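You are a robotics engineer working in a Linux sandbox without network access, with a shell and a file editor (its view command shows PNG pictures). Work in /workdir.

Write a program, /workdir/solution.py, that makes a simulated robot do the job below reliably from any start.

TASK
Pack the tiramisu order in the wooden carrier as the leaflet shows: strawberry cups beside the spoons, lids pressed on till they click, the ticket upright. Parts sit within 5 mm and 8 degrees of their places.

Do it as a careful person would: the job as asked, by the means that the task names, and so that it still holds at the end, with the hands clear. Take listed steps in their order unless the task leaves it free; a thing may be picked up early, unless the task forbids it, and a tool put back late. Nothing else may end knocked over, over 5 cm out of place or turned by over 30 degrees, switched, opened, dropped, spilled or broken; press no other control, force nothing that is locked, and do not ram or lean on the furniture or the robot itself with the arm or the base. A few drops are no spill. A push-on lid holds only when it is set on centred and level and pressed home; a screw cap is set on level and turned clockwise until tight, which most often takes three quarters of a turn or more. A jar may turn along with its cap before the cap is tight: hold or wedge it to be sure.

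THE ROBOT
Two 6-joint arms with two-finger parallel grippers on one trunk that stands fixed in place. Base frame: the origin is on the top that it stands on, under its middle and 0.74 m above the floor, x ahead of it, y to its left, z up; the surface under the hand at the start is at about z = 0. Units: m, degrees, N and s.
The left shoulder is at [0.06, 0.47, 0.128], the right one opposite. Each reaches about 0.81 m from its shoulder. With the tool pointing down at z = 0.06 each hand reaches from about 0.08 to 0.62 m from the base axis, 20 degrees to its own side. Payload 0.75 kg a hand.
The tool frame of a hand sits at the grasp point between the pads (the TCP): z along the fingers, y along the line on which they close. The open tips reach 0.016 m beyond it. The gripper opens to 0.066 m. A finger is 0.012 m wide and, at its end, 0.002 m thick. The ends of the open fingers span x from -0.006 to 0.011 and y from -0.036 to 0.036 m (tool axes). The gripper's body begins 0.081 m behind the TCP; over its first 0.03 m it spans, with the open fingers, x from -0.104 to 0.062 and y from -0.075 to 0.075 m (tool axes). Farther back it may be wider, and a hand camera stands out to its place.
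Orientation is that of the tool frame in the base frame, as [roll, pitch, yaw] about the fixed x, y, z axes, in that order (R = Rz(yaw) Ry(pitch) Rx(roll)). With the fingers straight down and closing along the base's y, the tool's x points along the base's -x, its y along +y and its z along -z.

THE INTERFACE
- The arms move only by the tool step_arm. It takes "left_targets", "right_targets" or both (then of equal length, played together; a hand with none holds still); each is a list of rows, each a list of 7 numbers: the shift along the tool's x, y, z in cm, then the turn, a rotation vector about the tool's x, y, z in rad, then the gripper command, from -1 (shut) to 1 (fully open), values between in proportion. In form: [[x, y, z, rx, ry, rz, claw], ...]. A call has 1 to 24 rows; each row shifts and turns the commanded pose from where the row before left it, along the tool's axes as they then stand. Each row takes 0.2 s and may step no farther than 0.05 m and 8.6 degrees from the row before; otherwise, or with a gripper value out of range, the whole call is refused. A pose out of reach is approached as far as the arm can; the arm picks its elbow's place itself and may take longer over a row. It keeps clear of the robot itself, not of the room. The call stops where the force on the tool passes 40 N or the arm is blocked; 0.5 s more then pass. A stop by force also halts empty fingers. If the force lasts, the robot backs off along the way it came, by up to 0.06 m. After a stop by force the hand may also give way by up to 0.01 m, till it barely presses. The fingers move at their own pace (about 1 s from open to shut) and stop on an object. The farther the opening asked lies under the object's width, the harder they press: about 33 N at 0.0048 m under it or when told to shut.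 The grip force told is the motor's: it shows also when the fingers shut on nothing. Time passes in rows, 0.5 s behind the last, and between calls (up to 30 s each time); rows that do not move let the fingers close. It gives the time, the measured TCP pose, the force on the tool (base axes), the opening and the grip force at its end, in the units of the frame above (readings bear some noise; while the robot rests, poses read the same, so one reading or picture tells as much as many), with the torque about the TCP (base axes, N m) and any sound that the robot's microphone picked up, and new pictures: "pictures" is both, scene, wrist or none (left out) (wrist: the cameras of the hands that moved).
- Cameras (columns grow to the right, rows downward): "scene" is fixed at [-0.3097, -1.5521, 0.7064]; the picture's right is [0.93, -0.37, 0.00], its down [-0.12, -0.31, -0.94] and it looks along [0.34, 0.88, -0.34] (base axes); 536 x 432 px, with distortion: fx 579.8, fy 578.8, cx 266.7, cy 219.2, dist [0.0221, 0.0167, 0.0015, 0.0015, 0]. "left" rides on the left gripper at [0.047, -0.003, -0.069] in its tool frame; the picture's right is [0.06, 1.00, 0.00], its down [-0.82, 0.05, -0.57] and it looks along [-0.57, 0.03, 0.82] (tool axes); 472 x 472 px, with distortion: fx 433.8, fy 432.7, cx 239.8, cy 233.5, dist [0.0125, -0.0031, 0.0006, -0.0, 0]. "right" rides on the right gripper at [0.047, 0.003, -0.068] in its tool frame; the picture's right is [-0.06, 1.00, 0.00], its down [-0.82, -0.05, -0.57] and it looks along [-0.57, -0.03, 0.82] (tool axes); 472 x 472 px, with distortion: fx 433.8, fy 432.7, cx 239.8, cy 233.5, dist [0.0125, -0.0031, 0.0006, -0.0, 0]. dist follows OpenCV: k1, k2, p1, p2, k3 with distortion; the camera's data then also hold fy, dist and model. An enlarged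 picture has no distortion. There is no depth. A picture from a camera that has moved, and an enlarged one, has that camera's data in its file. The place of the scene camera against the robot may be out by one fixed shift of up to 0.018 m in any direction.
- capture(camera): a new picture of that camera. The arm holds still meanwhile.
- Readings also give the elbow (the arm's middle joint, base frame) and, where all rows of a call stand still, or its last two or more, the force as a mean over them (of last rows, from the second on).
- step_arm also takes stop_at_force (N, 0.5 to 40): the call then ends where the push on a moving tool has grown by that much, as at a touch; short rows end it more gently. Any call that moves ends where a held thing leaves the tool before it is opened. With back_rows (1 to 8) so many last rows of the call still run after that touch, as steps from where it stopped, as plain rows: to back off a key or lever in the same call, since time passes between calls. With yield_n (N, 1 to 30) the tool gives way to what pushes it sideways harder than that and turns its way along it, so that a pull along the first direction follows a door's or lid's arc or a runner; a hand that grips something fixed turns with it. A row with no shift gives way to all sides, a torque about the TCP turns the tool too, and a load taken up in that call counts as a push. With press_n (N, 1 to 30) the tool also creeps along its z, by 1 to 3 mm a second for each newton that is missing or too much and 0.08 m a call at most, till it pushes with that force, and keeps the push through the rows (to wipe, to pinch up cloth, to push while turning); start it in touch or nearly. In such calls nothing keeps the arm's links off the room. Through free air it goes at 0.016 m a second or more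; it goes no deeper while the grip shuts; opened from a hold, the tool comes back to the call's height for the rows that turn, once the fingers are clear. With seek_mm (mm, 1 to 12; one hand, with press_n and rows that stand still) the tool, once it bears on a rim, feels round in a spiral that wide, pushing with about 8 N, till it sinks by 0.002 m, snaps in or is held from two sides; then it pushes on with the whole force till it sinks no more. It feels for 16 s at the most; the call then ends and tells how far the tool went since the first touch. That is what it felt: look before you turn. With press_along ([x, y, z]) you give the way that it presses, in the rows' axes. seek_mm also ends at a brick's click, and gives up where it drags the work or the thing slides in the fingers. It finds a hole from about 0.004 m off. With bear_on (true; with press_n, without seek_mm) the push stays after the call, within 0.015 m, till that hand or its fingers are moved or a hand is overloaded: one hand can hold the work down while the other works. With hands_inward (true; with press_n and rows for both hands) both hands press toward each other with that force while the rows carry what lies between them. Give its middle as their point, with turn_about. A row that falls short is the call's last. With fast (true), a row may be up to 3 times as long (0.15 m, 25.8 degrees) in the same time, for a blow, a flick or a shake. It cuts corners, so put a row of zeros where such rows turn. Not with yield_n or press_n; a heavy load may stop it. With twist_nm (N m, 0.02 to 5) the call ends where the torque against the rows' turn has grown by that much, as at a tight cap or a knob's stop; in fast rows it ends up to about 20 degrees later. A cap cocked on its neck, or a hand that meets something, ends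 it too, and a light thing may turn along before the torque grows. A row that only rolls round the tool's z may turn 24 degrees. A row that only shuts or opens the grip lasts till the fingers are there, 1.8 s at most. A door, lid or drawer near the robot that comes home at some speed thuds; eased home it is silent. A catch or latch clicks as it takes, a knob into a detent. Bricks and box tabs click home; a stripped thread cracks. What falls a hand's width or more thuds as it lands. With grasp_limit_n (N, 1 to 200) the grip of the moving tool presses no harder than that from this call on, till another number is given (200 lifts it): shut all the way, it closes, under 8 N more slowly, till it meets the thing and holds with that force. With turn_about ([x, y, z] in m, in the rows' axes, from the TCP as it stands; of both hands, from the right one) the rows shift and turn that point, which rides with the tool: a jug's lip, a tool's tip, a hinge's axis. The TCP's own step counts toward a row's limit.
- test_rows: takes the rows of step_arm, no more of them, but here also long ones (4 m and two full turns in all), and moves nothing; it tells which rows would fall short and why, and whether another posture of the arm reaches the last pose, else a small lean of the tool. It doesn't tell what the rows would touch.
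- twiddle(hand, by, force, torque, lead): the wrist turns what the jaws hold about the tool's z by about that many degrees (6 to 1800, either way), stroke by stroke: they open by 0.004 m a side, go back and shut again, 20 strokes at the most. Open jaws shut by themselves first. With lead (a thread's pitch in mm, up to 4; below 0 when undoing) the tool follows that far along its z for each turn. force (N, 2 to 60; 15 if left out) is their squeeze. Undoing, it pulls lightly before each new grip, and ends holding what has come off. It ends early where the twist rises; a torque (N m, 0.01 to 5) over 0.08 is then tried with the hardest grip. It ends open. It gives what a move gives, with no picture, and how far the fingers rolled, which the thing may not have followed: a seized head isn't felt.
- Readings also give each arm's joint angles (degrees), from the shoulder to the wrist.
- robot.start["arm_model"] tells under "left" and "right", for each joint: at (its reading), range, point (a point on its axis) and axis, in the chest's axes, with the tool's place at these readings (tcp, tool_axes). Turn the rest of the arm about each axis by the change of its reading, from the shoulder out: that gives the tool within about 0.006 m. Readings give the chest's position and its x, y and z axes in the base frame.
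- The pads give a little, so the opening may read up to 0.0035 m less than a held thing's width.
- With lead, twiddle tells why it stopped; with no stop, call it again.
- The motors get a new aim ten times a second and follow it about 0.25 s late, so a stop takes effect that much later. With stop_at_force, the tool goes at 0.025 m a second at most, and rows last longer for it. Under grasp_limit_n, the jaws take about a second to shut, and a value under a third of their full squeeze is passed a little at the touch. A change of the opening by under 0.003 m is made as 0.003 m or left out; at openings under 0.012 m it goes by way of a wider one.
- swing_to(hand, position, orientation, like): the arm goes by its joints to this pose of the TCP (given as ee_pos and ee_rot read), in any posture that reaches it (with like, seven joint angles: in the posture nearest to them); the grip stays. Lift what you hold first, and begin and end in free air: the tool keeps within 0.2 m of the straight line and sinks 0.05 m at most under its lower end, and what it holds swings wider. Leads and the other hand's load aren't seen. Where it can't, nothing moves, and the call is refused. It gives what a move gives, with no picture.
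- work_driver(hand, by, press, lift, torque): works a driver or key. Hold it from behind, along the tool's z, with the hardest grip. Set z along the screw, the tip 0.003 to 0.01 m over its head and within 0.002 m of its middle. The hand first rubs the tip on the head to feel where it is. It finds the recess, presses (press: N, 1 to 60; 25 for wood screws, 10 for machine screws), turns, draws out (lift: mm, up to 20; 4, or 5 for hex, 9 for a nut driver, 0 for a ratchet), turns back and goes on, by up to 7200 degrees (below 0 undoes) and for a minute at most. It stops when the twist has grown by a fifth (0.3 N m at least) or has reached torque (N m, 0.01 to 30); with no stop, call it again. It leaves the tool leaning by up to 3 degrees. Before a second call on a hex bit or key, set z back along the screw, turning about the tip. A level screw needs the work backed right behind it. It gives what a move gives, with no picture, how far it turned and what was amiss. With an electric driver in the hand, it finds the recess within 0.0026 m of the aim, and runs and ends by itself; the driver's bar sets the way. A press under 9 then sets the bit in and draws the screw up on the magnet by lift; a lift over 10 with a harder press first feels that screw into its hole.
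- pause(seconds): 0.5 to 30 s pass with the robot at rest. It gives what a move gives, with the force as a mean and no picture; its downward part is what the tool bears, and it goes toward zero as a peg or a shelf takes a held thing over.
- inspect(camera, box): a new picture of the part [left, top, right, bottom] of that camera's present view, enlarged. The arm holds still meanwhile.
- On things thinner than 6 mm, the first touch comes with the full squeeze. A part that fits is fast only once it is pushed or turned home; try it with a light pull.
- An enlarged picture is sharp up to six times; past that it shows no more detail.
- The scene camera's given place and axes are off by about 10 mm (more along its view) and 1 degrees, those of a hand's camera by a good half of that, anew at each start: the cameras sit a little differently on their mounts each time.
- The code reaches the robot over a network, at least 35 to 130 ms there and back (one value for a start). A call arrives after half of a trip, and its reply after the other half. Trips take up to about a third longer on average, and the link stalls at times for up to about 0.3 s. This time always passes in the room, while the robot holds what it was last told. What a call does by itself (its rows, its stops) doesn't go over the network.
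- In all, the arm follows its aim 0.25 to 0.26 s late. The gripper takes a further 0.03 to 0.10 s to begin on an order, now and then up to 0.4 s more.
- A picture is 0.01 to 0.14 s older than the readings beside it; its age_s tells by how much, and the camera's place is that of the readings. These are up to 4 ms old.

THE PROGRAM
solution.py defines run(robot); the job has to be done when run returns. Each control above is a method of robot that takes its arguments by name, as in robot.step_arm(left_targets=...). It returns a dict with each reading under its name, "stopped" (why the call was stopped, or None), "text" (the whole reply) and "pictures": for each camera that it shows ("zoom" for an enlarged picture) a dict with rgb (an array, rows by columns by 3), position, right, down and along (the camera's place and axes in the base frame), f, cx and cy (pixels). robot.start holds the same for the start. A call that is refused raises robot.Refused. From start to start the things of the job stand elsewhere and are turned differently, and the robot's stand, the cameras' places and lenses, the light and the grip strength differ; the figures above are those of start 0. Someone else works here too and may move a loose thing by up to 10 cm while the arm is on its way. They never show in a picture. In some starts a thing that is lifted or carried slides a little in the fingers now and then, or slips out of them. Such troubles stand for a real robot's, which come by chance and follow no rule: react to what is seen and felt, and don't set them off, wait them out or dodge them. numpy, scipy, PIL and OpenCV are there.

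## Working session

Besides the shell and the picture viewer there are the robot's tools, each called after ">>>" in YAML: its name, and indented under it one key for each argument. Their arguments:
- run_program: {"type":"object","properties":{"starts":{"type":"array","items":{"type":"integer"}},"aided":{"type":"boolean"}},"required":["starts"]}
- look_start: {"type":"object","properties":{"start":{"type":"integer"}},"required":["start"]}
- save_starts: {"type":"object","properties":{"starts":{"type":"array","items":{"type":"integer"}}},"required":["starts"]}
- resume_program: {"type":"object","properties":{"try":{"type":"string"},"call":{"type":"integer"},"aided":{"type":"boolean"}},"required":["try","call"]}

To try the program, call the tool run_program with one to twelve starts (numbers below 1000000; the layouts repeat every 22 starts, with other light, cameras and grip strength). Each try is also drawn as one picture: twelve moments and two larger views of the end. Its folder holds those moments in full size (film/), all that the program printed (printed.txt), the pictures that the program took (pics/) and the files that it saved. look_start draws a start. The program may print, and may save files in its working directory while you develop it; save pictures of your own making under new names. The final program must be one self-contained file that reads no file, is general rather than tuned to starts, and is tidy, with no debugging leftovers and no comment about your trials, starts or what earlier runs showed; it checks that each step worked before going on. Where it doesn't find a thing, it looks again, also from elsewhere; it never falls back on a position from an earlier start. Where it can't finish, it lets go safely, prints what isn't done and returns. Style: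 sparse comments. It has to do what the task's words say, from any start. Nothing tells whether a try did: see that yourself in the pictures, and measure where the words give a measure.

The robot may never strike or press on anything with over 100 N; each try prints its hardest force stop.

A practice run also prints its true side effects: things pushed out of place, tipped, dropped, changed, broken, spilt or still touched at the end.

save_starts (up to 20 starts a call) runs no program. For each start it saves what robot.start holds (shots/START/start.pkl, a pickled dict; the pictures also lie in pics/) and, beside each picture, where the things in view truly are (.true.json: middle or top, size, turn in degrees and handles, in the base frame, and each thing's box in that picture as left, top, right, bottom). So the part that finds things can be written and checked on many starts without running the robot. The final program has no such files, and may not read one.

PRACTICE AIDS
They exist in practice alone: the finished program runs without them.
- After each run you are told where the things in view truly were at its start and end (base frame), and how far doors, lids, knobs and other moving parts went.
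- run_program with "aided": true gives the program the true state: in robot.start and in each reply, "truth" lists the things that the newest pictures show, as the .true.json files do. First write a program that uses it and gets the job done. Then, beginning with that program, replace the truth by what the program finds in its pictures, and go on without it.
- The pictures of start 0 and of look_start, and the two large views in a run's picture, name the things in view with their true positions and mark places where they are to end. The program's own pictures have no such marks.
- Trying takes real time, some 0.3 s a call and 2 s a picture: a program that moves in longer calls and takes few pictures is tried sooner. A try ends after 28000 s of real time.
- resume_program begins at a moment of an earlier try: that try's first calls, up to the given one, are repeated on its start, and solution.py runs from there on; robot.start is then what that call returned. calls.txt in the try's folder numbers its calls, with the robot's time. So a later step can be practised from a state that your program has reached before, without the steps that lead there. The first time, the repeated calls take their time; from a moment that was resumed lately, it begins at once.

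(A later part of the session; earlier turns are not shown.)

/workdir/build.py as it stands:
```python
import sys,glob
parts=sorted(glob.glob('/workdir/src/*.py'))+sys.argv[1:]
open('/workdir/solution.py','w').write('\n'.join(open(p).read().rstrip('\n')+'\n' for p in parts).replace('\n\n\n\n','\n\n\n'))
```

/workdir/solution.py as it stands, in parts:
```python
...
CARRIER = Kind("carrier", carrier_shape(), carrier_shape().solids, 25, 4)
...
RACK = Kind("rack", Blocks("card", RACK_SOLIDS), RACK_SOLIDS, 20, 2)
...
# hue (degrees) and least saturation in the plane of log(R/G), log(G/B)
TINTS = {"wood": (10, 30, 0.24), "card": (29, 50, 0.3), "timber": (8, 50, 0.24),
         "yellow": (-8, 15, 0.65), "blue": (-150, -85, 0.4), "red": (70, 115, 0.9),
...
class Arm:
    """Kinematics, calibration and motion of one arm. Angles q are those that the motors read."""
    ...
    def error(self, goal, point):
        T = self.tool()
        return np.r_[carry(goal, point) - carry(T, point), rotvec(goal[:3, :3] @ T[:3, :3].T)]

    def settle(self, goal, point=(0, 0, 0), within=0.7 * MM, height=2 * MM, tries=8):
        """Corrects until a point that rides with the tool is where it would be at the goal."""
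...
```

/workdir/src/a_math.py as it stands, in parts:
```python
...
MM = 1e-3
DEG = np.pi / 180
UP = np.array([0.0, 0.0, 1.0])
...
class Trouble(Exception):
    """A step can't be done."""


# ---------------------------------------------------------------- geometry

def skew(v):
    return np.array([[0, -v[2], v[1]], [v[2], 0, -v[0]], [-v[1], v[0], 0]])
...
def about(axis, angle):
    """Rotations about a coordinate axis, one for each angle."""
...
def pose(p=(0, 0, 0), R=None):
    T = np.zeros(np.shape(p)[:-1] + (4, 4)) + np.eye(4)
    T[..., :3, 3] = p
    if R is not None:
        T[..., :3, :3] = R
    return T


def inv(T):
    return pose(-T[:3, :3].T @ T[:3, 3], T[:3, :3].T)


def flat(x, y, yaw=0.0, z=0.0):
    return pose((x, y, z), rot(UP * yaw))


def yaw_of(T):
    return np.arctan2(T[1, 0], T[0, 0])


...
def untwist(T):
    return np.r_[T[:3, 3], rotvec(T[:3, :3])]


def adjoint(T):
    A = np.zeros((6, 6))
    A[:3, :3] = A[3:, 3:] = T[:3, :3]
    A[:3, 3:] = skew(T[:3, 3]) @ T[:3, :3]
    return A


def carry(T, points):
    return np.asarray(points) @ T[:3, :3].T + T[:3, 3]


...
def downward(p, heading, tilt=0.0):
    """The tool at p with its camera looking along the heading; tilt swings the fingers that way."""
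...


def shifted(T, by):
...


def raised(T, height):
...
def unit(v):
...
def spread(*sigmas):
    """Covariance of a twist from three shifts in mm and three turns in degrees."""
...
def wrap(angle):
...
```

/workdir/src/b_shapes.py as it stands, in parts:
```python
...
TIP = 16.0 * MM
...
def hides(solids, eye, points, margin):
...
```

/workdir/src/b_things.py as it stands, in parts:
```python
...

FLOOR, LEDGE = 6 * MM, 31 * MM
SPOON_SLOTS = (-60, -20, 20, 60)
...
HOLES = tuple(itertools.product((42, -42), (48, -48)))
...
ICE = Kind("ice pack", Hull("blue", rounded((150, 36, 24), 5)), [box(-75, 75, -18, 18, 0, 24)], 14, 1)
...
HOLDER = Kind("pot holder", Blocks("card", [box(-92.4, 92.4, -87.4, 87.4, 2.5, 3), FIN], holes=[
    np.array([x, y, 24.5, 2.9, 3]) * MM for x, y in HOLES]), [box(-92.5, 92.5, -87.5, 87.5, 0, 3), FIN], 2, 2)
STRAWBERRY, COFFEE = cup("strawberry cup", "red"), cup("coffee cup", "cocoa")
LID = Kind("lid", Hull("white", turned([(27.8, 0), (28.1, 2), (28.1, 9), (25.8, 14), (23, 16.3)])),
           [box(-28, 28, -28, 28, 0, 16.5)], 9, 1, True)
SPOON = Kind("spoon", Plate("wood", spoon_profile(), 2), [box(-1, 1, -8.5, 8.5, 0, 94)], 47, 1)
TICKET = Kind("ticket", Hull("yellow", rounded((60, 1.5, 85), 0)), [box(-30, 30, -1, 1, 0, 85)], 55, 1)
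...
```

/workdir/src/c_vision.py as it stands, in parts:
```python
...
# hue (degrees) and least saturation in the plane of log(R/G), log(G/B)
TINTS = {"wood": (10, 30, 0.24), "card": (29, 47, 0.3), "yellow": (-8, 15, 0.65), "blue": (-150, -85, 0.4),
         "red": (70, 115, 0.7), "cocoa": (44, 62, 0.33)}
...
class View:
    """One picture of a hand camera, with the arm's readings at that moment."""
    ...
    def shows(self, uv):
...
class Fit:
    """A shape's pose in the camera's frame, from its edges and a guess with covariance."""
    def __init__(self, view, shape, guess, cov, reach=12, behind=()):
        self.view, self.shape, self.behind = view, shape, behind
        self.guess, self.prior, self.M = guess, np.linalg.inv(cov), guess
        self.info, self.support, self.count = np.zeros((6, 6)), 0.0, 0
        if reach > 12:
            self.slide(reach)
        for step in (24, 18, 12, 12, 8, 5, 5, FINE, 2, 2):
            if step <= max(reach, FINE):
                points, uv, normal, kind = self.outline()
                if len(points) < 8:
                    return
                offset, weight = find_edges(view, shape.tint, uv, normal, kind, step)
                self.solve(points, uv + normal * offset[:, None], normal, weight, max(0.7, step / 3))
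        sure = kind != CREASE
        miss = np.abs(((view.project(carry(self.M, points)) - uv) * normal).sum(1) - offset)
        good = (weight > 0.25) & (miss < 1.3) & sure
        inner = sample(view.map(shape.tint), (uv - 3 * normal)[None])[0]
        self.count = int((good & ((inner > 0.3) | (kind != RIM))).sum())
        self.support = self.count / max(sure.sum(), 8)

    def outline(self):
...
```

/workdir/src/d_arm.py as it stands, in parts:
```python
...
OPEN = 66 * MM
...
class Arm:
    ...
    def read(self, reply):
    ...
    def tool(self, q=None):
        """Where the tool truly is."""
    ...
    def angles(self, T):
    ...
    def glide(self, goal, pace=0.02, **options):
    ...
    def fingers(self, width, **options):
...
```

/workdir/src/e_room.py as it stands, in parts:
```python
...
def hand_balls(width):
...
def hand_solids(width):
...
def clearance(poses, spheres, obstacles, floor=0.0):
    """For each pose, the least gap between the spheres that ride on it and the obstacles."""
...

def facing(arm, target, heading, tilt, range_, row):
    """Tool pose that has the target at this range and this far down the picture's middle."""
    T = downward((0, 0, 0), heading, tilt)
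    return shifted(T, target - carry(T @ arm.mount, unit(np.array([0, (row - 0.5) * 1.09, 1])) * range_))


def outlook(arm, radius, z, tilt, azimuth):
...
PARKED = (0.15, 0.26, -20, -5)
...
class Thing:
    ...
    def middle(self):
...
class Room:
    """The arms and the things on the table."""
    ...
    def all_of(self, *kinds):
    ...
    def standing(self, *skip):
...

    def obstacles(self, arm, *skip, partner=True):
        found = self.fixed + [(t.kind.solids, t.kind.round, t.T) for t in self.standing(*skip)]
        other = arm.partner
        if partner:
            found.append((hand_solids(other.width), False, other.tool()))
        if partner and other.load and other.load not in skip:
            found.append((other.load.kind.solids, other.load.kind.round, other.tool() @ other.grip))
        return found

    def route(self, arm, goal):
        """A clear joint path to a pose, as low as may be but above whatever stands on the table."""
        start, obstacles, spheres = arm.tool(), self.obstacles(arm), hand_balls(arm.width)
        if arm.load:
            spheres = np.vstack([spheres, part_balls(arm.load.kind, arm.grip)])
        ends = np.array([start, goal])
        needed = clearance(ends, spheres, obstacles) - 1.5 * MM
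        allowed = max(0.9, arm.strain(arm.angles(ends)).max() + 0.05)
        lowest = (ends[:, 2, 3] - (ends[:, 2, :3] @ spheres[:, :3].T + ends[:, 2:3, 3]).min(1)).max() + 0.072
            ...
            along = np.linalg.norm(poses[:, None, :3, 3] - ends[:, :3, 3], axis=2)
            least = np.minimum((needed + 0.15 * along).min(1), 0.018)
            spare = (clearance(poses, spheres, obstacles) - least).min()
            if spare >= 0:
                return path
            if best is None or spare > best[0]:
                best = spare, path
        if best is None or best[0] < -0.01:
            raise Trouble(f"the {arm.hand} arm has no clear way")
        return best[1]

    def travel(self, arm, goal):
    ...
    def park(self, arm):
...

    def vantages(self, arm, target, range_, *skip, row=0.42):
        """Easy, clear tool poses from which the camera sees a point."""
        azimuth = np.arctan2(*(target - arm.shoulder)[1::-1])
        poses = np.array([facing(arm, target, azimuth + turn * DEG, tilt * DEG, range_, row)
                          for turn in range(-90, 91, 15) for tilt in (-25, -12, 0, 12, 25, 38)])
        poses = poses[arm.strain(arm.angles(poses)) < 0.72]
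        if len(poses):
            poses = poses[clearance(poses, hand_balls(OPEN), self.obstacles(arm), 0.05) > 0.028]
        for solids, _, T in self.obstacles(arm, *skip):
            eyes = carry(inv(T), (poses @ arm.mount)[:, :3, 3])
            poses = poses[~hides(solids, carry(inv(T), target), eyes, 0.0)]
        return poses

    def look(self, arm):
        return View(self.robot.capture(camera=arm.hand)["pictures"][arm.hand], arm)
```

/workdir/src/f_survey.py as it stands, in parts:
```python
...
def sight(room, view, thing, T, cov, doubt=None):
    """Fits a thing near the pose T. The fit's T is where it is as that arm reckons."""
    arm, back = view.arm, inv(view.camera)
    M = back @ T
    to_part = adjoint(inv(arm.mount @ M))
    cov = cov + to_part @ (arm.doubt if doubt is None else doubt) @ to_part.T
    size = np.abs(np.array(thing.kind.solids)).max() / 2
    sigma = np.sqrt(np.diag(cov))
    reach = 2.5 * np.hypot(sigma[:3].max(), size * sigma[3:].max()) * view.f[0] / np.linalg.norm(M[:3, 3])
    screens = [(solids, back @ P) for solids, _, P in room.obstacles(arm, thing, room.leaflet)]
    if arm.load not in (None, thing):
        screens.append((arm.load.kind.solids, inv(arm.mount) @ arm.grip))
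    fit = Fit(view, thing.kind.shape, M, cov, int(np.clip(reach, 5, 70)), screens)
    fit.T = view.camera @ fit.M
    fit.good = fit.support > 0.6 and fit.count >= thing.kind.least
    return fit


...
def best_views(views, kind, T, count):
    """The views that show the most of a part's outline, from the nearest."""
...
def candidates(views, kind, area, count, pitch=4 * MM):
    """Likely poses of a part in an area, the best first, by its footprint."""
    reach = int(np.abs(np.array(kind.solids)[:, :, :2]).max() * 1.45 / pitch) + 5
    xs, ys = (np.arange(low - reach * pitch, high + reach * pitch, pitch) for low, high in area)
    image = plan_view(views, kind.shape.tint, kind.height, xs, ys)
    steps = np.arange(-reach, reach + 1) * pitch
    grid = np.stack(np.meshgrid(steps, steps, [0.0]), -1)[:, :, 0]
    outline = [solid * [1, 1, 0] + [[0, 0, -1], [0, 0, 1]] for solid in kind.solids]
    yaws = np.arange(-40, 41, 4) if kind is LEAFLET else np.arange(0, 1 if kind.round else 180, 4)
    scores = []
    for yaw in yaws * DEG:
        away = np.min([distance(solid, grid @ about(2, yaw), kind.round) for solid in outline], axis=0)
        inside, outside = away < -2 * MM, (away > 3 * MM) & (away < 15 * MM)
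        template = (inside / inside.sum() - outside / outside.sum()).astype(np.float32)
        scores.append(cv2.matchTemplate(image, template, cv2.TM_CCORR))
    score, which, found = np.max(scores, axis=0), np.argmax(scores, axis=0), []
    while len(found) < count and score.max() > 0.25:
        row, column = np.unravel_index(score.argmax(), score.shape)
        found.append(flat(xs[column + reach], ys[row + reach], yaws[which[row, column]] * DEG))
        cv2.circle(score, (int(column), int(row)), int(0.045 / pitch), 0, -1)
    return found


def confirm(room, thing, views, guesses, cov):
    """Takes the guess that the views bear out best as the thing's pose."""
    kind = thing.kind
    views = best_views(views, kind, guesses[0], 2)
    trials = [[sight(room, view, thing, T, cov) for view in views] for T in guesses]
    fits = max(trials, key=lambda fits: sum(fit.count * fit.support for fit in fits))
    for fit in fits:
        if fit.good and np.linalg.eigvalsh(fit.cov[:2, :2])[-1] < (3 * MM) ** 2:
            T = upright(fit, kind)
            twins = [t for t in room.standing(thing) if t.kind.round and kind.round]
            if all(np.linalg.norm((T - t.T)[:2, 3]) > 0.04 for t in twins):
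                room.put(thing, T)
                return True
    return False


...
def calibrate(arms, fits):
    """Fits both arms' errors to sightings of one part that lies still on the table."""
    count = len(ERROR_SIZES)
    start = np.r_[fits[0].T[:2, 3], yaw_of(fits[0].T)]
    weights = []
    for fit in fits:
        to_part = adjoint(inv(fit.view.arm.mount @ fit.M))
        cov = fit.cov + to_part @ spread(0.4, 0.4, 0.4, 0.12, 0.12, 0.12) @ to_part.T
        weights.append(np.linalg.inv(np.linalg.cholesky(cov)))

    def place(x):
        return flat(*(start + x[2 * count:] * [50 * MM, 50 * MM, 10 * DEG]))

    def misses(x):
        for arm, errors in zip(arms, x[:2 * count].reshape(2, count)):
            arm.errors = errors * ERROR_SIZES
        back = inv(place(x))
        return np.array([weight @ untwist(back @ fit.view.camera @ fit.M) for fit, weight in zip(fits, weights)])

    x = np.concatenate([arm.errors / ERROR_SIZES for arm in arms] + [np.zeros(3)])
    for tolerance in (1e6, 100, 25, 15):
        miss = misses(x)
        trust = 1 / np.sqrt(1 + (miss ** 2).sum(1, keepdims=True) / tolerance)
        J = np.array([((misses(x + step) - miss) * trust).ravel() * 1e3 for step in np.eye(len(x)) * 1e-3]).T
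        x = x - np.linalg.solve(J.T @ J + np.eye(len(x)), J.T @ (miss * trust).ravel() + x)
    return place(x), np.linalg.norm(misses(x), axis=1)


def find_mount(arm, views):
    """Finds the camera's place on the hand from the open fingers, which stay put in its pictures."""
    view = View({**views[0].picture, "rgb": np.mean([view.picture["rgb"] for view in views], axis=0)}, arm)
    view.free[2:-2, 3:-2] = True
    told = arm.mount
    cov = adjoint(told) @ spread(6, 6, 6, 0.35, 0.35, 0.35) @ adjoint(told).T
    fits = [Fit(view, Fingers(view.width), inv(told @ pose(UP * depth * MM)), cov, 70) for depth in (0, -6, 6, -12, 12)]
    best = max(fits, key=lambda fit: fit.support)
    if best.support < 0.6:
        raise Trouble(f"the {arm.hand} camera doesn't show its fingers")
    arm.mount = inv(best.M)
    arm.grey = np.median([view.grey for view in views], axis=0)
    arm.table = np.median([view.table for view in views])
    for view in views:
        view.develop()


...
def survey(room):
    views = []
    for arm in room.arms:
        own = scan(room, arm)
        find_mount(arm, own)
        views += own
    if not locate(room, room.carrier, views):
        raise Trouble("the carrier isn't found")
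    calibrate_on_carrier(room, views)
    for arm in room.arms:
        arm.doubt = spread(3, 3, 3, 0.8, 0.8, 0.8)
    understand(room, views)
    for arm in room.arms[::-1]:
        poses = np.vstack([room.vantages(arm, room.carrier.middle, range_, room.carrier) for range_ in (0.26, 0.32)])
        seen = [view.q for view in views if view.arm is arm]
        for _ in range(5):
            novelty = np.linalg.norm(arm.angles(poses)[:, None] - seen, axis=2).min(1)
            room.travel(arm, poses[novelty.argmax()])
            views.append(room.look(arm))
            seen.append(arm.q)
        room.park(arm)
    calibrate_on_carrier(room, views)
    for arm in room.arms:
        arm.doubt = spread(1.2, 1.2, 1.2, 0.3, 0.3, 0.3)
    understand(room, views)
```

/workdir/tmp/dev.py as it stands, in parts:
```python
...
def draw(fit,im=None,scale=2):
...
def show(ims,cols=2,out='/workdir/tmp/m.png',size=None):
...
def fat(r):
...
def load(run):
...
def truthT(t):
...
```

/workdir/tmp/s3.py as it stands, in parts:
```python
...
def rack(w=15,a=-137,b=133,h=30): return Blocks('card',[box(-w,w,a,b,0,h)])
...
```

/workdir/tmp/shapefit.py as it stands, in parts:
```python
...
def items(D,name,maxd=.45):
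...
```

View /workdir/tmp/m.png

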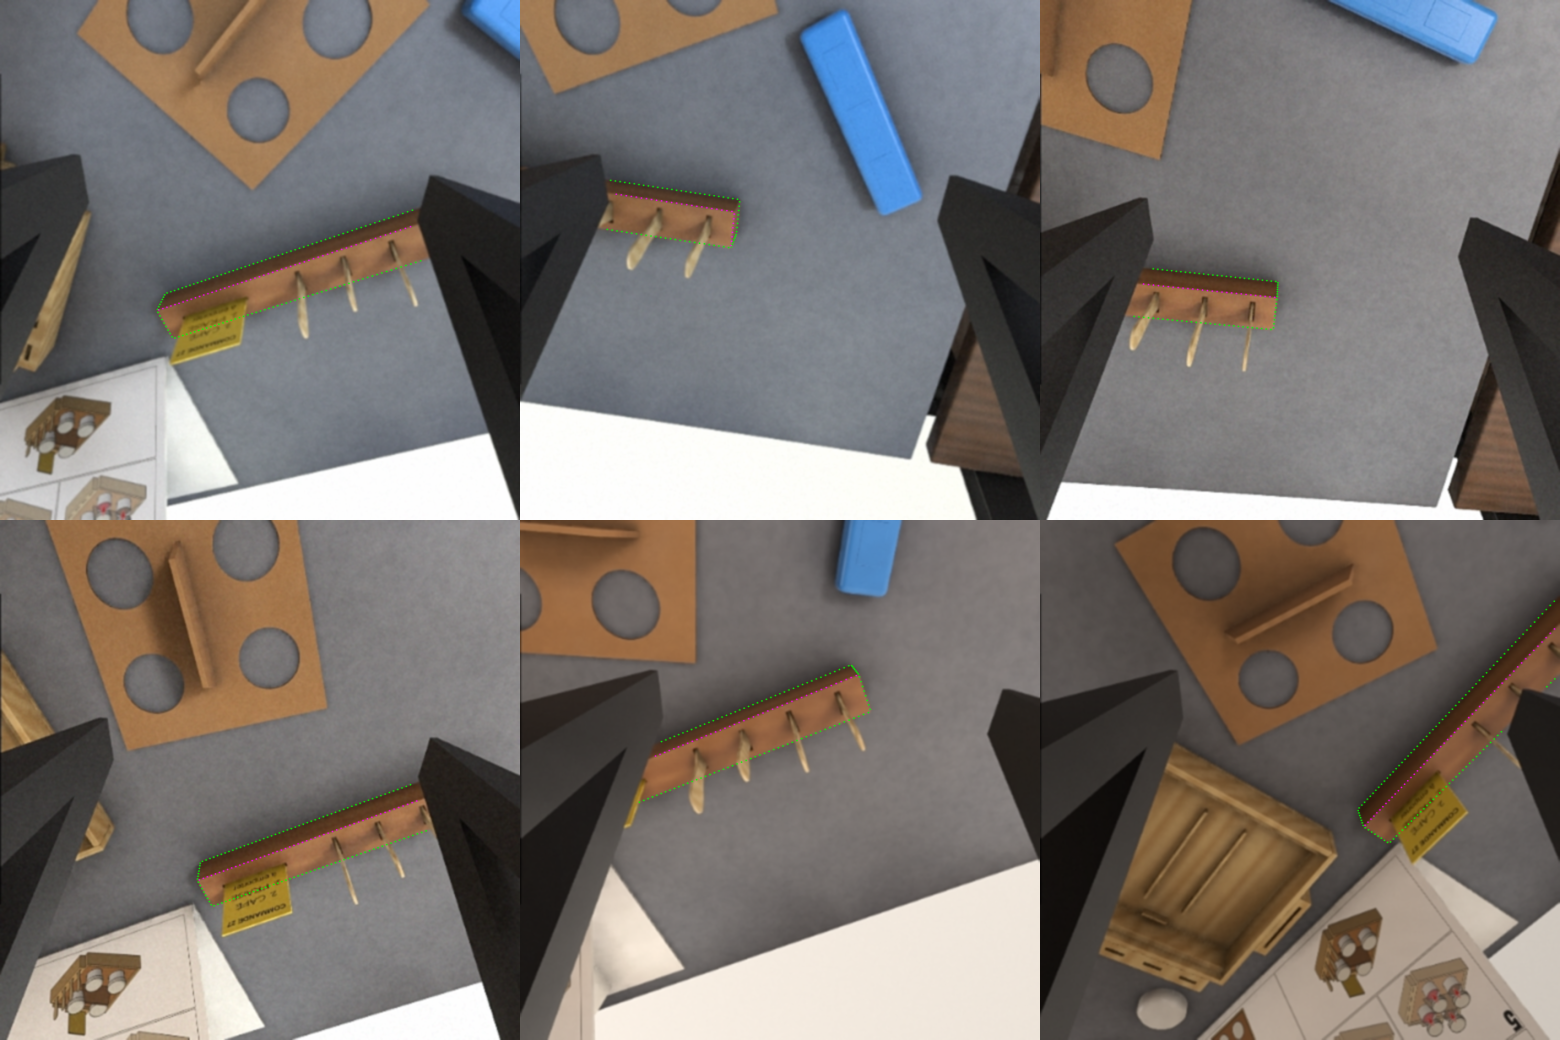

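```bash
cd /workdir && cat > tmp/ed.py <<'E'
def sub(f,a,b,n=1):
    f='/workdir/'+f; s=open(f).read(); assert a in s,(f,a); open(f,'w').write(s.replace(a,b) if n==0 else s.replace(a,b,n))
def cut(f,a,b,new):
    f='/workdir/'+f; s=open(f).read(); i=s.index(a); j=s.index(b,i) if b else len(s); open(f,'w').write(s[:i]+new+s[j:])
E
python3 - <<'E'
exec(open('/workdir/tmp/ed.py').read())
sub('src/c_vision.py','"card": (29, 47, 0.3)','"card": (29, 50, 0.3)')
f='src/f_survey.py'
sub(f,"int(0.045 / pitch), 0, -1)","max(10, reach // 2), 0, -1)")
sub(f,"views = best_views(views, kind, guesses[0], 2)","views = best_views(views, kind, guesses[0], 3)")
f='src/e_room.py'
cut(f,"    def obstacles(","    def route(",'''    def obstacles(self, arm, *skip, partner_at=None):
        """What an arm must keep clear of, with the other hand where it is or at the poses given."""
        found = self.fixed + [(t.kind.solids, t.kind.round, t.T) for t in self.standing(*skip)]
        other = arm.partner
        for T in [other.tool()] if partner_at is None else partner_at:
            found.append((hand_solids(other.width), False, T))
            if other.load and other.load not in skip:
                found.append((other.load.kind.solids, other.load.kind.round, T @ other.grip))
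        return found

''')
cut(f,"    def vantages(","    def look(",'''    def vantages(self, arm, target, ranges, *skip, partner_at=None):
        """Easy, clear tool poses from which the camera sees a point."""
        azimuth = np.arctan2(*(target - arm.shoulder)[1::-1])
        poses = np.array([facing(arm, target, azimuth + turn * DEG, tilt * DEG, range_) for range_ in ranges
                          for turn in range(-90, 91, 15) for tilt in (-25, -12, 0, 12, 25, 38)])
        poses = poses[arm.strain(arm.angles(poses)) < 0.72]
        for solids, _, T in self.obstacles(arm, *skip, partner_at=partner_at):
            eyes = carry(inv(T), (poses @ arm.mount)[:, :3, 3])
            poses = poses[~hides(solids, carry(inv(T), target), eyes, 0.0)]
        return poses[clearance(poses, hand_balls(OPEN), self.obstacles(arm, partner_at=partner_at), 0.05) > 0.03]

''')
sub(f,'''def facing(arm, target, heading, tilt, range_, row):
    """Tool pose that has the target at this range and this far down the picture's middle."""''','''def facing(arm, target, heading, tilt, range_):
    """Tool pose that has the target at this range, in the part of the picture that is free of the fingers."""''')
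sub(f,"unit(np.array([0, (row - 0.5) * 1.09, 1]))","unit(np.array([0, -0.1, 1]))")
sub('src/f_survey.py',"poses = np.vstack([room.vantages(arm, room.carrier.middle, range_, room.carrier) for range_ in (0.26, 0.32)])","poses = room.vantages(arm, room.carrier.middle, (0.26, 0.32), room.carrier)")
sub('src/a_math.py','''def inv(T):
    return pose(-T[:3, :3].T @ T[:3, 3], T[:3, :3].T)''','''def inv(T):
    return pose(-T[:3, :3].T @ T[:3, 3], T[:3, :3].T)


def seen_from(T, cov):
    """The covariance of a twist, in the frame that lies at T in the twist's own."""
    A = adjoint(inv(T))
    return A @ cov @ A.T''')
f='src/f_survey.py'
sub(f,'''    to_part = adjoint(inv(arm.mount @ M))
    cov = cov + to_part @ (arm.doubt if doubt is None else doubt) @ to_part.T
''','''    cov = cov + seen_from(arm.mount @ M, arm.doubt if doubt is None else doubt)
''')
sub(f,'''        to_part = adjoint(inv(fit.view.arm.mount @ fit.M))
        cov = fit.cov + to_part @ spread(0.4, 0.4, 0.4, 0.12, 0.12, 0.12) @ to_part.T
''','''        cov = fit.cov + seen_from(fit.view.arm.mount @ fit.M, spread(0.4, 0.4, 0.4, 0.12, 0.12, 0.12))
''')
sub(f,"cov = adjoint(told) @ spread(6, 6, 6, 0.35, 0.35, 0.35) @ adjoint(told).T","cov = seen_from(inv(told), spread(6, 6, 6, 0.35, 0.35, 0.35))")
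E
cat > src/g_plan.py <<'E'

# ---------------------------------------------------------------- choosing grips

class Hold:
    """How a part is handled; lengths in mm."""

    def __init__(self, headings, height, depth, width, opening, squeeze, entry, within):
        self.headings = np.array(headings) * DEG  # of the tool in the part's frame
        self.height = height * MM  # of the grip on the part
        self.pad = np.array([2 * MM, 0, TIP - depth * MM])  # of the grip on the tool
        self.width, self.opening, self.squeeze = width * MM, opening * MM, squeeze
        self.entry = entry * MM  # how high above its seat the part meets its opening
        self.within = within * MM

    def grasps(self, tilt):
        point = UP * (self.height + 4 * MM * abs(np.sin(tilt)))
        return np.array([downward(point, heading, tilt) @ pose(-self.pad) for heading in self.headings])


ANY = range(0, 360, 15)
HOLDS = {ICE: Hold((0, 180), 15, 5, 36, 58, 20, 7, 0.7),
         HOLDER: Hold((0, 180), 46, 10, 4, 26, 20, 9, 0.5),
         STRAWBERRY: Hold(ANY, 57, 13, 51, 66, 10, 28, 1.2),
         COFFEE: Hold(ANY, 57, 13, 51, 66, 10, 28, 1.2),
         LID: Hold(ANY, 7, 4, 56, 66, 10, 5, 0.6),
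         SPOON: Hold((90, 270), 84, 9, 2, 22, 20, 34, 0.5),
         TICKET: Hold((0, 180), 74, 9, 1.5, 22, 20, 34, 0.5)}
TILTS = np.arange(-48, 49, 8) * DEG


def effort(room, arm, poses, thing):
    """How awkward each tool pose is for taking or leaving a thing; infinite where it can't be had."""
    q = arm.angles(poses)
    strain = np.maximum(arm.strain(q), arm.strain(arm.angles(raised(poses, 0.045))))
    cost = np.where(strain < 0.97, 3 * np.maximum(strain - 0.4, 0) ** 2, np.inf)
    cost += 0.2 * (q[:, 5] / np.pi) ** 2 + 0.6 * (1 + poses[:, 2, 2])
    ok = np.isfinite(cost)
    obstacles = room.obstacles(arm, thing, partner_at=[])
    gap = clearance(poses[ok], hand_balls(HOLDS[thing.kind].opening), obstacles, -1)
    cost[ok] += np.where(gap > 0.5 * MM, np.maximum(1 - gap / 0.012, 0) ** 2, np.inf)
    return cost


def turn_cost(kind, angle):
    """The ticket should keep its printed side the way the leaflet shows."""
    return (kind is TICKET) * 0.6 * (1 - np.cos(angle))


def plan(room, thing, target):
    """The best arm and grasp to carry a thing to a pose in one go, or None."""
    hold, options = HOLDS[thing.kind], []
    for arm, tilt in itertools.product(room.arms, TILTS):
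        grasps = hold.grasps(tilt)
        take = effort(room, arm, thing.T @ grasps, thing)
        if np.isfinite(take).any():
            turns = hold.headings[:, None] - hold.headings
            total = take + (effort(room, arm, target @ grasps, thing) + turn_cost(thing.kind, turns)).min(1)
            options.append((total.min(), arm, grasps[total.argmin()]))
    cost, arm, grasp = min(options, key=lambda option: option[0], default=(np.inf, None, None))
    return (arm, grasp, cost) if np.isfinite(cost) else None


def best_turn(room, arm, target):
    """Of the turns in which the held thing looks the same, the easiest one at the target."""
    thing, hold = arm.load, HOLDS[arm.load.kind]
    turns = hold.headings - hold.headings[0]
    spins = pose(np.zeros((len(turns), 3)), about(2, turns))
    cost = effort(room, arm, target @ spins @ inv(arm.grip), thing) + turn_cost(thing.kind, turns)
    return spins[cost.argmin()] if np.isfinite(cost.min()) else None


def seats(kind):
    """Where parts of a kind belong, in the carrier's frame."""
    holes = [flat(x * MM, y * MM, 0, FLOOR) for x, y in HOLES]
    return {ICE: [pose(UP * FLOOR)], HOLDER: [pose(UP * LEDGE)], STRAWBERRY: holes[:2], COFFEE: holes[2:],
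            LID: [raised(hole, LID_SEAT) for hole in holes],
            SPOON: [flat(110.15 * MM, y * MM, 0, FLOOR) for y in SPOON_SLOTS],
            TICKET: [flat(0, 102 * MM, 0, FLOOR)]}[kind]
E
sed -i 's/^FLOOR, LEDGE = 6 \* MM, 31 \* MM/FLOOR, LEDGE, LID_SEAT = 6 * MM, 31 * MM, 55 * MM/' src/b_things.py
cat >> tmp/dev.py <<'E'
NAMES={'carrier':'carrier','ice pack':'ice','pot holder':'holder','strawberry cup':'straw','coffee cup':'coffee','lid':'lid','spoon':'spoon','ticket':'ticket'}
def layout(S):
    class Rb: start=pickle.load(open(f'/workdir/shots/{S}/start.pkl','rb'))
    R=Room(Rb); tr={}
    for f in sorted(glob.glob(f'/workdir/shots/{S}/pics/*.true.json')):
        for t in json.load(open(f))['things']: tr[(t['name'],tuple(t['centre']))]=t
    tr=list(tr.values())
    for th in R.things:
        c=[t for t in tr if NAMES.get(th.kind.name,'??') in t['name']]
        if c: th.T=truthT(c[0]); tr.remove(c[0])
    tk=R.all_of(TICKET)[0].T; R.rack.T=flat(round(tk[0,3],2),tk[1,3]+.0855)
    x=R.rack.T[0,3]; R.leaflet.T=flat(x+.036,R.rack.T[1,3]-.36)
    for a in R.arms: a.q=a.angles(outlook(a,*PARKED))
    return R
E
cat > tmp/t13.py <<'E'
exec(open('/workdir/tmp/dev.py').read())
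for S in range(22):
    R=layout(S); out=[]; t0=time.time(); used={}
    for th in R.things[3:]:
        if th.T is None: out.append('?'); continue
        k=used[th.kind]=used.get(th.kind,-1)+1; seat=seats(th.kind)[k]
        p=plan(R,th,R.carrier.T@seat)
        if p is None: out.append('NONE')
        else:
            a,g,c=p; tilt=np.arcsin(np.hypot(*g[:2,2]))/DEG*np.sign(g[2,0]*-1)
            out.append('%s%+d:%.1f'%(a.hand[0],-tilt,c))
        th.seat=seat; th.T=R.carrier.T@seat
    print(S,' '.join('%-9s'%o for o in out),'%.1fs'%(time.time()-t0))
E
python3 tmp/t13.py
```

```text
0 l+0:0.2   l+0:0.0   r-16:0.1  r+0:0.0   l+0:0.0   r-24:0.1  r-16:0.2  r+0:0.1   r-32:0.4  r-24:0.3  l-16:0.1  l-24:0.2  l-32:0.3  l-40:0.7  l-8:0.1   2.5s
1 l+0:0.2   l+0:0.0   r-8:0.0   r-32:0.3  l-8:0.0   l-32:0.2  r-8:0.2   r-32:0.4  r-24:0.2  r-40:0.5  l+0:0.0   l+0:0.0   l+0:0.0   l+0:0.0   l+31:0.3  2.2s
2 l+0:0.2   l+0:0.0   l-32:0.2  r-8:0.0   l-16:0.1  r-32:0.2  r-24:0.4  r-8:0.2   r-40:0.6  r-32:0.4  l-8:0.0   l-16:0.1  l-24:0.2  l-32:0.3  l-8:0.1   2.1s
3 l+0:0.2   l-8:0.0   r+0:0.0   r+0:0.0   r-8:0.0   r+0:0.0   r+0:0.1   r+0:0.1   r-8:0.2   ?         NONE      NONE      NONE      NONE      l-16:0.1  2.2s
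4 l+0:0.2   l+0:0.0   r+0:0.0   ?         r+0:0.0   r-24:0.1  r+0:0.1   r-24:0.1  r+0:0.1   r-24:0.2  l+0:0.0   l+0:0.0   l+0:0.0   l-8:0.0   l+0:0.1   1.9s
5 l+0:0.2   l+0:0.0   r-24:0.1  ?         r+0:0.0   r-16:0.1  r-24:0.3  r-32:0.5  r+0:0.1   r-16:0.2  l+0:0.0   l+0:0.0   l+0:0.0   l+0:0.0   l+0:0.1   1.8s
6 ?         l+0:0.0   r-16:0.1  r-8:0.1   r+0:0.0   r+0:0.0   r-16:0.2  r+15:0.3  r-8:0.2   r+0:0.1   l-16:0.0  l+0:0.0   l+0:0.0   l+0:0.0   l+8:0.1   2.3s
7 l-16:1.1  l+0:0.0   r+31:0.3  r-8:0.0   l-16:0.1  l-24:0.1  r-24:0.4  r-8:0.2   l-32:0.4  r-32:0.4  l+0:0.0   l+0:0.0   l-8:0.0   l-16:0.1  l+0:0.0   2.2s
8 l+8:0.2   l+0:0.0   r-16:0.1  r+0:0.0   l+8:0.0   l-24:0.1  r-16:0.2  r+0:0.1   r-40:0.5  r-24:0.3  l-16:0.1  l-24:0.1  l+24:0.2  l+31:0.3  l+0:0.0   2.5s
9 l+0:0.2   l+0:0.0   r-8:0.0   r-32:0.2  l-16:0.0  l-40:0.3  r+8:0.2   r-32:0.4  r-16:0.2  r-40:0.5  l+0:0.0   l+0:0.0   l+0:0.0   l+0:0.0   l+15:0.1  2.2s
10 l+0:0.2   l+0:0.0   r+0:0.0   r+0:0.0   l-8:0.0   r-8:0.0   r+0:0.1   r+0:0.1   r-16:0.2  r-8:0.2   NONE      NONE      NONE      NONE      l-16:0.1  2.3s
11 l+0:0.2   l+0:0.0   r-16:0.2  r-8:0.0   l-16:0.1  l-32:0.2  r-16:0.2  r-8:0.2   r-40:0.6  r-24:0.3  l+0:0.0   l-8:0.0   l-16:0.1  l-24:0.1  l+0:0.0   2.1s
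12 l+0:0.2   l+0:0.0   l-16:0.1  r-8:0.0   l+15:0.1  l-32:0.2  r+15:0.3  r-8:0.2   r-40:0.6  r-32:0.4  l+0:0.0   l-8:0.0   l-16:0.1  l-24:0.1  l+0:0.0   2.2s
13 l+0:0.2   l+8:0.0   l-24:0.2  r-8:0.0   l+0:0.0   r-24:0.2  r-40:0.6  r-8:0.2   r-48:0.8  r-24:0.3  NONE      NONE      NONE      NONE      l-8:0.1   2.1s
14 l+8:0.2   l+0:0.0   r+39:0.4  ?         l+0:0.0   r-32:0.3  r-24:0.4  r-8:0.0   r-40:1.1  r-32:0.4  l-8:0.0   l-16:0.1  l-24:0.2  l-32:0.4  l-16:0.1  1.8s
15 l+0:0.2   l+0:0.0   l-24:0.2  r-40:0.8  l-8:0.0   r-16:0.1  r-32:0.4  r-40:0.6  r-8:0.2   r-16:0.2  l+0:0.0   l+0:0.0   l+0:0.0   l+0:0.0   l+0:0.1   2.3s
16 l+8:0.2   l+0:0.0   l-32:0.4  r-16:0.0  l+8:0.0   l-24:0.1  r+39:0.5  r-16:0.2  r-48:1.1  r-32:0.4  l+0:0.0   l+0:0.0   l+0:0.0   l-8:0.0   l+0:0.0   2.4s
17 l-16:0.3  l-24:0.2  r-8:0.0   r+0:0.0   r-32:0.3  r-16:0.1  r-8:0.2   r+0:0.1   r-32:0.4  r-16:0.2  NONE      NONE      NONE      NONE      NONE      2.1s
18 l+0:0.2   l-8:0.0   r+0:0.0   r+0:0.0   r-8:0.0   r+0:0.0   r+0:0.1   r+0:0.1   r-16:0.2  r+0:0.1   NONE      NONE      NONE      NONE      l-24:0.1  2.2s
19 l+0:0.2   l+0:0.0   r-24:0.1  r-24:0.1  l-24:0.1  l-24:0.1  r+15:0.3  r-24:0.3  r-48:0.6  r-48:0.6  l+0:0.0   l+0:0.0   l+0:0.0   l-8:0.0   l-8:0.1   2.0s
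20 l+0:0.2   l+0:0.0   ?         ?         r-8:0.0   r+0:0.0   r+0:0.0   r+0:0.0   r-8:0.2   r+0:0.2   NONE      ?         ?         ?         l-16:0.1  1.5s
21 l+0:0.2   l+0:0.0   l-16:0.1  r-8:0.0   l-8:0.0   l-32:0.2  r-16:0.2  r-8:0.2   l-40:0.6  r-32:0.4  l+0:0.0   l+0:0.0   l-8:0.0   l-16:0.1  l+0:0.0   2.3s
```

```bash
cd /workdir && cat > src/h_hand.py <<'E'

# ---------------------------------------------------------------- handling

RIGID = spread(0.2, 0.2, 0.2, 0.05, 0.05, 0.05)
SLID = spread(3, 0.4, 3, 0.8, 4, 0.8)


def watch(room, arm, target, *skip, partner_at=None, face=None):
    """Brings a camera to where it sees a point well, and the face with that normal."""
    poses = room.vantages(arm, target, (0.24, 0.28, 0.33, 0.4), *skip, partner_at=partner_at)
    rays = target - (poses @ arm.mount)[:, :3, 3]
    q = arm.angles(poses)
    cost = 6 * np.linalg.norm(rays, axis=1) + arm.strain(q) + 0.3 * q[:, 5] ** 2 / 4 + 0.1 * np.abs(q - arm.q).sum(1)
    cost += np.abs(unit(rays)[:, 2] + 0.75) if face is None else -2.5 * np.abs(unit(rays) @ face)
    for T in poses[np.argsort(cost)[:6]]:
        try:
            return room.travel(arm, T)
        except Blocked:
            continue
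    raise Blocked(f"the {arm.hand} camera has no place to look from")


def regard(room, arm, view):
    """Measures how the held thing sits in the fingers."""
    pad = pose(HOLDS[arm.load.kind].pad)
    for scale in (1, 9):
        cov = seen_from(inv(pad) @ arm.grip, SLID * np.sqrt(np.outer(*[[scale, 1, scale, 1, scale, 1]] * 2)))
        fit = sight(room, view, arm.load, arm.tool(view.q) @ arm.grip, cov, RIGID)
        if fit.good:
            arm.grip = arm.mount @ fit.M
            return fit
    raise Trouble(f"the {arm.load.kind.name} isn't in the hand")


def pick(room, arm, thing, grasp):
    hold = HOLDS[thing.kind]
    over = np.max(thing.kind.solids, (0, 1))[2] - hold.height + TIP - hold.pad[2] + 0.016
    arm.fingers(OPEN)
    room.travel(arm, raised(thing.T @ grasp, over))
    fit = sight(room, room.look(arm), thing, thing.T, STILL)
    if not fit.good:
        raise Trouble(f"the {thing.kind.name} isn't where it was")
    goal = fit.T @ grasp
    arm.fingers(hold.opening)
    arm.settle(raised(goal, over - 0.008), hold.pad, 1.5 * MM, 3 * MM)
    arm.glide(raised(goal, 1 * MM), 0.012)
    arm.settle(goal, hold.pad, 1.0 * MM, 1.2 * MM, 5)
    arm.fingers(0, grasp_limit_n=hold.squeeze)
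    if not -4.5 * MM < arm.width - hold.width < 2.5 * MM:
        raise Trouble(f"the fingers missed the {thing.kind.name}")
    grip = inv(arm.tool()) @ fit.T
    arm.load, arm.grip = thing, shifted(grip, [0, -carry(grip, UP * hold.height)[1], 0])
    arm.glide(raised(arm.tool(), 0.04), 0.012)
    regard(room, arm, room.look(arm))


def align(room, arm):
    """Looks with both cameras; returns the carrier's pose as the arm reckons and corrects the grip to it."""
    thing, carrier, view = arm.load, room.carrier, room.look(arm)
    held = regard(room, arm, view)
    own = sight(room, view, carrier, carrier.T, RIGID)
    W, cov = (own.T, own.cov) if own.good else (carrier.T, seen_from(inv(arm.tool()) @ carrier.T, arm.doubt))
    view = room.look(arm.partner)
    base = sight(room, view, carrier, carrier.T, RIGID)
    if base.good:
        relative = inv(W) @ held.T
        seen = sight(room, view, thing, base.T @ relative, held.cov + seen_from(relative, cov), RIGID)
        if seen.good:
            arm.grip = inv(arm.tool()) @ W @ inv(base.T) @ seen.T
    return W


def lower(arm, target, hold):
    """Lowers the held thing into its opening; False if it comes to bear on the rim."""
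    def goal(height):
        return raised(target, height) @ inv(arm.grip)

    foot, deep = arm.grip[:3, 3], max(hold.entry - 9 * MM, -1 * MM)
    arm.glide(goal(hold.entry + 4 * MM), 0.01)
    arm.settle(goal(hold.entry + 4 * MM), foot, hold.within, 1.5 * MM)
    arm.glide(goal(deep), 0.005, free=False)
    if (arm.tool() @ arm.grip - target)[2, 3] > (hold.entry + deep) / 2:
        arm.glide(goal(hold.entry + 8 * MM), 0.01, free=False)
        return False
    if deep > 0:
        arm.glide(goal(0), 0.008, free=False)
    return True


def release(arm):
    hold = HOLDS[arm.load.kind]
    arm.load.T, arm.load = arm.tool() @ arm.grip, None
    arm.fingers(hold.opening)
    arm.glide(raised(arm.tool(), 0.04), 0.012)


def place(room, arm, seat):
    thing, hold, carrier = arm.load, HOLDS[arm.load.kind], room.carrier
    spin = best_turn(room, arm, carrier.T @ seat)
    if spin is None:
        raise Trouble(f"the {thing.kind.name} can't be brought to its place")
    seat = seat @ spin
    hover = max(hold.entry, 0.04 - seat[2, 3]) + 0.014
    down = carrier.T @ seat @ inv(arm.grip)
    face = (carrier.T @ seat)[:3, int(thing.kind is TICKET)] if thing.kind in (SPOON, TICKET) else None
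    watch(room, arm.partner, carry(carrier.T @ seat, UP * hover), carrier, thing, face=face,
          partner_at=[raised(down, height) for height in (0, 0.05, 0.1)])
    room.travel(arm, raised(down, hover))
    for _ in range(6):
        W = align(room, arm)
        if lower(arm, W @ seat, hold):
            break
    else:
        raise Trouble(f"the {thing.kind.name} won't go in")
    release(arm)
    thing.seat, thing.T = seat, carrier.T @ seat


def run(robot):
    room = Room(robot)
    survey(room)
    for kind in (ICE, HOLDER, STRAWBERRY, COFFEE):
        for thing, seat in zip(room.all_of(kind), seats(kind)):
            arm, grasp, _ = plan(room, thing, room.carrier.T @ seat)
            room.park(arm.partner)
            pick(room, arm, thing, grasp)
            place(room, arm, seat)
            room.look(arm), room.look(arm.partner)
E
python3 - <<'E'
exec(open('/workdir/tmp/ed.py').read())
sub('src/a_math.py','''    """A step can't be done."""
''','''    """A step can't be done."""


class Blocked(Trouble):
    """An arm has no way to a pose."""
''')
sub('src/e_room.py','raise Trouble(f"the {arm.hand} arm has no clear way")','raise Blocked(f"the {arm.hand} arm has no clear way")')
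E
cat > tmp/logger.py <<'E'

import pickle as _pk, sys as _sys, traceback as _tb, time as _time
_U=np.repeat([1000,1/DEG],3)
class _S: log=[]; fits=[]; t=0; truth={}; n=0
class _Log:
    def __init__(s, robot):
        s._r=robot; s.start=robot.start; s.Refused=robot.Refused; _S.log=[('start',{},s._slim(robot.start))]
    def _slim(s,r):
        r=dict(r); r['pictures']={k:{**p,'rgb':cv2.imencode('.png',np.ascontiguousarray(p['rgb']))[1]} for k,p in r.get('pictures',{}).items()}; return r
    def __getattr__(s,name):
        def call(**k):
            r=getattr(s._r,name)(**k); _S.log.append((name,k,s._slim(r))); _S.t=r.get('t',_S.t)
            odd={a:b for a,b in r.items() if b is not None and not isinstance(b,np.ndarray) and a not in ('t','text','pictures','truth','stopped') and not a.startswith(('left_','right_','chest'))}
            if r.get('stopped') or (odd and name!='capture'): _p('!!',name,r.get('stopped'),odd)
            return r
        return call
def _p(*a): print('%4d %5.0f'%(len(_S.log)-1,_S.t),*a)
_vi=View.__init__
def _view(s,picture,arm): s.i=len(_S.log)-1; _vi(s,picture,arm)
View.__init__=_view
_sight=sight
def sight(room,view,thing,T,cov,doubt=None):
    f=_sight(room,view,thing,T,cov,doubt); a=view.arm
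    _S.fits.append(dict(i=view.i,hand=a.hand,q=view.q,width=view.width,mount=a.mount,errors=a.errors,grey=a.grey,table=a.table,kind=thing.kind.name,guess=f.guess,prior=f.prior,reach=f.reach,behind=f.behind,M=f.M,support=f.support,count=f.count,good=f.good))
    if _S.n:
        tr=_S.log[view.i][2].get('truth'); e=''
        if tr:
            tr=tr['things'] if isinstance(tr,dict) else tr; c=carry(f.T,np.mean([np.min(thing.kind.solids,(0,1)),np.max(thing.kind.solids,(0,1))],0)*([0,0,1] if thing.kind is not CARRIER else 1))
            t=min(tr,key=lambda t:np.linalg.norm(t['centre']-c),default=None)
            if t: e='tru %s y%.0f t%s'%((c-t['centre'])*1e3,wrap(yaw_of(f.T)-t['yaw']*DEG)/DEG,t['tilt'])
        _p('   fit#%d'%(len(_S.fits)-1),a.hand[0],thing.kind.name[:6],'OK' if f.good else 'BAD','%.2f'%f.support,f.count,untwist(inv(T)@f.T)*_U,e)
    return f
_settle=Arm.settle
def _st(s,goal,point=(0,0,0),*a,**k):
    n=len(_S.log); e0=s.error(goal,point); r=_settle(s,goal,point,*a,**k); _p('   settle',r,len(_S.log)-n,(e0*_U)[:3],'->',s.error(goal,point)*_U); return r
Arm.settle=_st
_glide=Arm.glide
def _gl(s,goal,*a,**k):
    r=_glide(s,goal,*a,**k)
    if not k.get('free',True): _p('   glide',s.error(goal,s.grip[:3,3] if s.load else (0,0,0))*_U,np.array(r[0][s.hand+'_wrist_force']))
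    return r
Arm.glide=_gl
_fing=Arm.fingers
def _fi(s,w,**k):
    r=_fing(s,w,**k)
    if w==0: _p('   shut %.1f F %s'%(s.width*1e3,r[s.hand+'_finger_force']))
    return r
Arm.fingers=_fi
def _wrap(name):
    f=globals()[name]
    def g(*a,**k):
        _p(name,*[x.hand if isinstance(x,Arm) else x.kind.name if isinstance(x,Thing) else '' for x in a])
        try: r=f(*a,**k)
        except Trouble as e: _p(name,'TROUBLE',e); raise
        if name=='survey': _S.n=1; _S.room=a[0]; _p('carrier',a[0].carrier.T[:2,3],yaw_of(a[0].carrier.T)/DEG,[t.kind.name for t in a[0].things if t.T is None])
        if name=='plan' and r: _p('  plan',r[0].hand,'tilt %.0f cost %.2f'%(-np.arcsin(r[1][2,0])/DEG,r[2]))
        if isinstance(r,(bool,np.bool_)): _p(' ',name,'->',r)
        return r
    globals()[name]=g
for _n in ('survey','plan','pick','place','lower','release','press','hand_over','seated','search','set_down'):
    if _n in globals(): _wrap(_n)
_run=run
def run(robot):
    np.set_printoptions(suppress=True,precision=1,linewidth=200,floatmode='fixed')
    r=_Log(robot); out=_sys.stdout; _sys.stdout=open('out.txt','w',buffering=1); t0=_time.time()
    try: _run(r)
    except BaseException:
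        print(_tb.format_exc()); print(_tb.format_exc()[-300:],file=out)
    finally:
        _p('end, real %.0f s'%(_time.time()-t0)); _sys.stdout=out; _pk.dump(_S.log,open('log.pkl','wb')); _pk.dump(_S.fits,open('fits.pkl','wb'))
E
python3 - <<'E'
exec(open('/workdir/tmp/ed.py').read())
sub('src/c_vision.py',"self.view, self.shape, self.behind = view, shape, behind","self.view, self.shape, self.reach, self.behind = view, shape, reach, behind")
E
cat > tmp/fv.py <<'E'
# usage: fv.py run fit-numbers... ; re-runs the logged fits with the present code and draws them
exec(open('/workdir/tmp/dev.py').read())
KINDS={k.name:k for k in ORDER+[CARRIER,RACK]}
def opened(run):
    d=sorted(glob.glob(f'/workdir/runs/{run}'))[-1]; L=pickle.load(open(d+'/log.pkl','rb')); F=pickle.load(open(d+'/fits.pkl','rb'))
    class Rb: start=fat(L[0][2])
    return Room(Rb),L,F
def refit(R,L,r):
    a=R.left if r['hand']=='left' else R.right
    for k in 'q width mount errors grey table'.split(): setattr(a,k,r[k])
    v=View(fat(L[r['i']][2])['pictures'][a.hand],a)
    return Fit(v,KINDS[r['kind']].shape,r['guess'],np.linalg.inv(r['prior']),r['reach'],r['behind'])
if __name__=='__main__':
    R,L,F=opened(sys.argv[1]); ims=[]
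    for n in sys.argv[2:]:
        if n[0]=='c': ims.append(cv2.resize(list(fat(L[int(n[1:])][2])['pictures'].values())[0]['rgb'],(944,944),interpolation=cv2.INTER_CUBIC)); continue
        im=None
        for m in n.rstrip('z').split('+'):
            f=refit(R,L,F[int(m)]); print(m,F[int(m)]['kind'],'%.2f'%f.support,f.count,untwist(inv(f.guess)@f.M)*U,np.sqrt(np.diag(f.cov))*U); im=draw(f,im,4 if n[-1]=='z' else 2)
        if n[-1]=='z':
            uv=f.outline()[1]*4; c=(uv.min(0)+uv.max(0))/2; s=int(np.ptp(uv,axis=0).max()*1.15+80); im=cv2.getRectSubPix(im,(s,s),tuple(c))
        ims.append(im)
    n=len(ims); show(ims,min(n,2) if n in(1,2,4) else 3 if n<=6 else 4,size=640 if n<=2 else 520 if n<=4 else 440 if n<=6 else 350)
E
python3 build.py tmp/logger.py && python3 -c "
import solution"
```

```text
(no output)
```

>>> run_program:
  starts: [0]
  aided: true

```text
start 0: the program ran to its end; ended at 251 s after 155 calls; force stops 0; side effects: none; picture: runs/014_start0/film.png
truly, at the start (base frame, m): wooden dessert carrier middle [0.331, 0.049, 0.02], turned -90.0 degrees; ice pack middle [0.249, 0.537, 0.012], turned -105.0 degrees; card pot holder middle [0.279, 0.31, 0.029], turned 170.0 degrees; coffee tiramisu cup middle [0.163, -0.015, 0.03], turned 14.0 degrees; strawberry tiramisu cup middle [0.238, -0.121, 0.03], turned 66.0 degrees; coffee tiramisu cup middle [0.345, -0.115, 0.03], turned -39.0 degrees; strawberry tiramisu cup middle [0.335, -0.212, 0.03], turned -148.0 degrees; wooden dessert spoon middle [0.502, 0.465, 0.053], turned -90.0 degrees; wooden dessert spoon middle [0.502, 0.425, 0.053], turned -90.0 degrees; wooden dessert spoon middle [0.497, 0.385, 0.053], turned -90.0 degrees; wooden dessert spoon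 middle [0.502, 0.345, 0.053], turned -90.0 degrees; order ticket middle [0.501, 0.265, 0.049], turned -90.0 degrees; domed lid middle [0.193, -0.303, 0.008], turned 133.0 degrees; domed lid middle [0.433, -0.426, 0.008], turned -30.0 degrees; domed lid middle [0.444, -0.147, 0.008], turned -82.0 degrees; domed lid middle [0.469, -0.259, 0.008], turned -108.0 degrees
truly, at the end (base frame, m): wooden dessert carrier middle [0.331, 0.049, 0.02], turned -90.0 degrees; ice pack middle [0.324, 0.059, 0.017], turned 91.0 degrees; card pot holder middle [0.322, 0.058, 0.06], turned 90.0 degrees; coffee tiramisu cup middle [0.163, -0.015, 0.03], turned 14.0 degrees; strawberry tiramisu cup middle [0.168, -0.112, 0.03], turned 67.0 degrees; coffee tiramisu cup middle [0.345, -0.115, 0.03], turned -39.0 degrees; strawberry tiramisu cup middle [0.37, 0.018, 0.035], turned -177.0 degrees; wooden dessert spoon middle [0.502, 0.465, 0.053], turned -90.0 degrees; wooden dessert spoon middle [0.502, 0.425, 0.053], turned -90.0 degrees; wooden dessert spoon middle [0.497, 0.385, 0.053], turned -90.0 degrees; wooden dessert spoon middle [0.502, 0.345, 0.053], turned -90.0 degrees; order ticket middle [0.501, 0.265, 0.049], turned -90.0 degrees; domed lid middle [0.193, -0.303, 0.008], turned 133.0 degrees; domed lid middle [0.433, -0.426, 0.008], turned -30.0 degrees; domed lid middle [0.444, -0.147, 0.008], turned -82.0 degrees; domed lid middle [0.469, -0.259, 0.008], turned -108.0 degrees
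oom, arm, thing, grasp)
    ~~~~^^^^^^^^^^^^^^^^^^^^^^^^^
  File "solution.py", line 1402, in g
    try: r=f(*a,**k)
           ~^^^^^^^^
  File "solution.py", line 1262, in pick
    raise Trouble(f"the {thing.kind.name} isn't where it was")
<run_path>.Trouble: the strawberry cup isn't where it was
```

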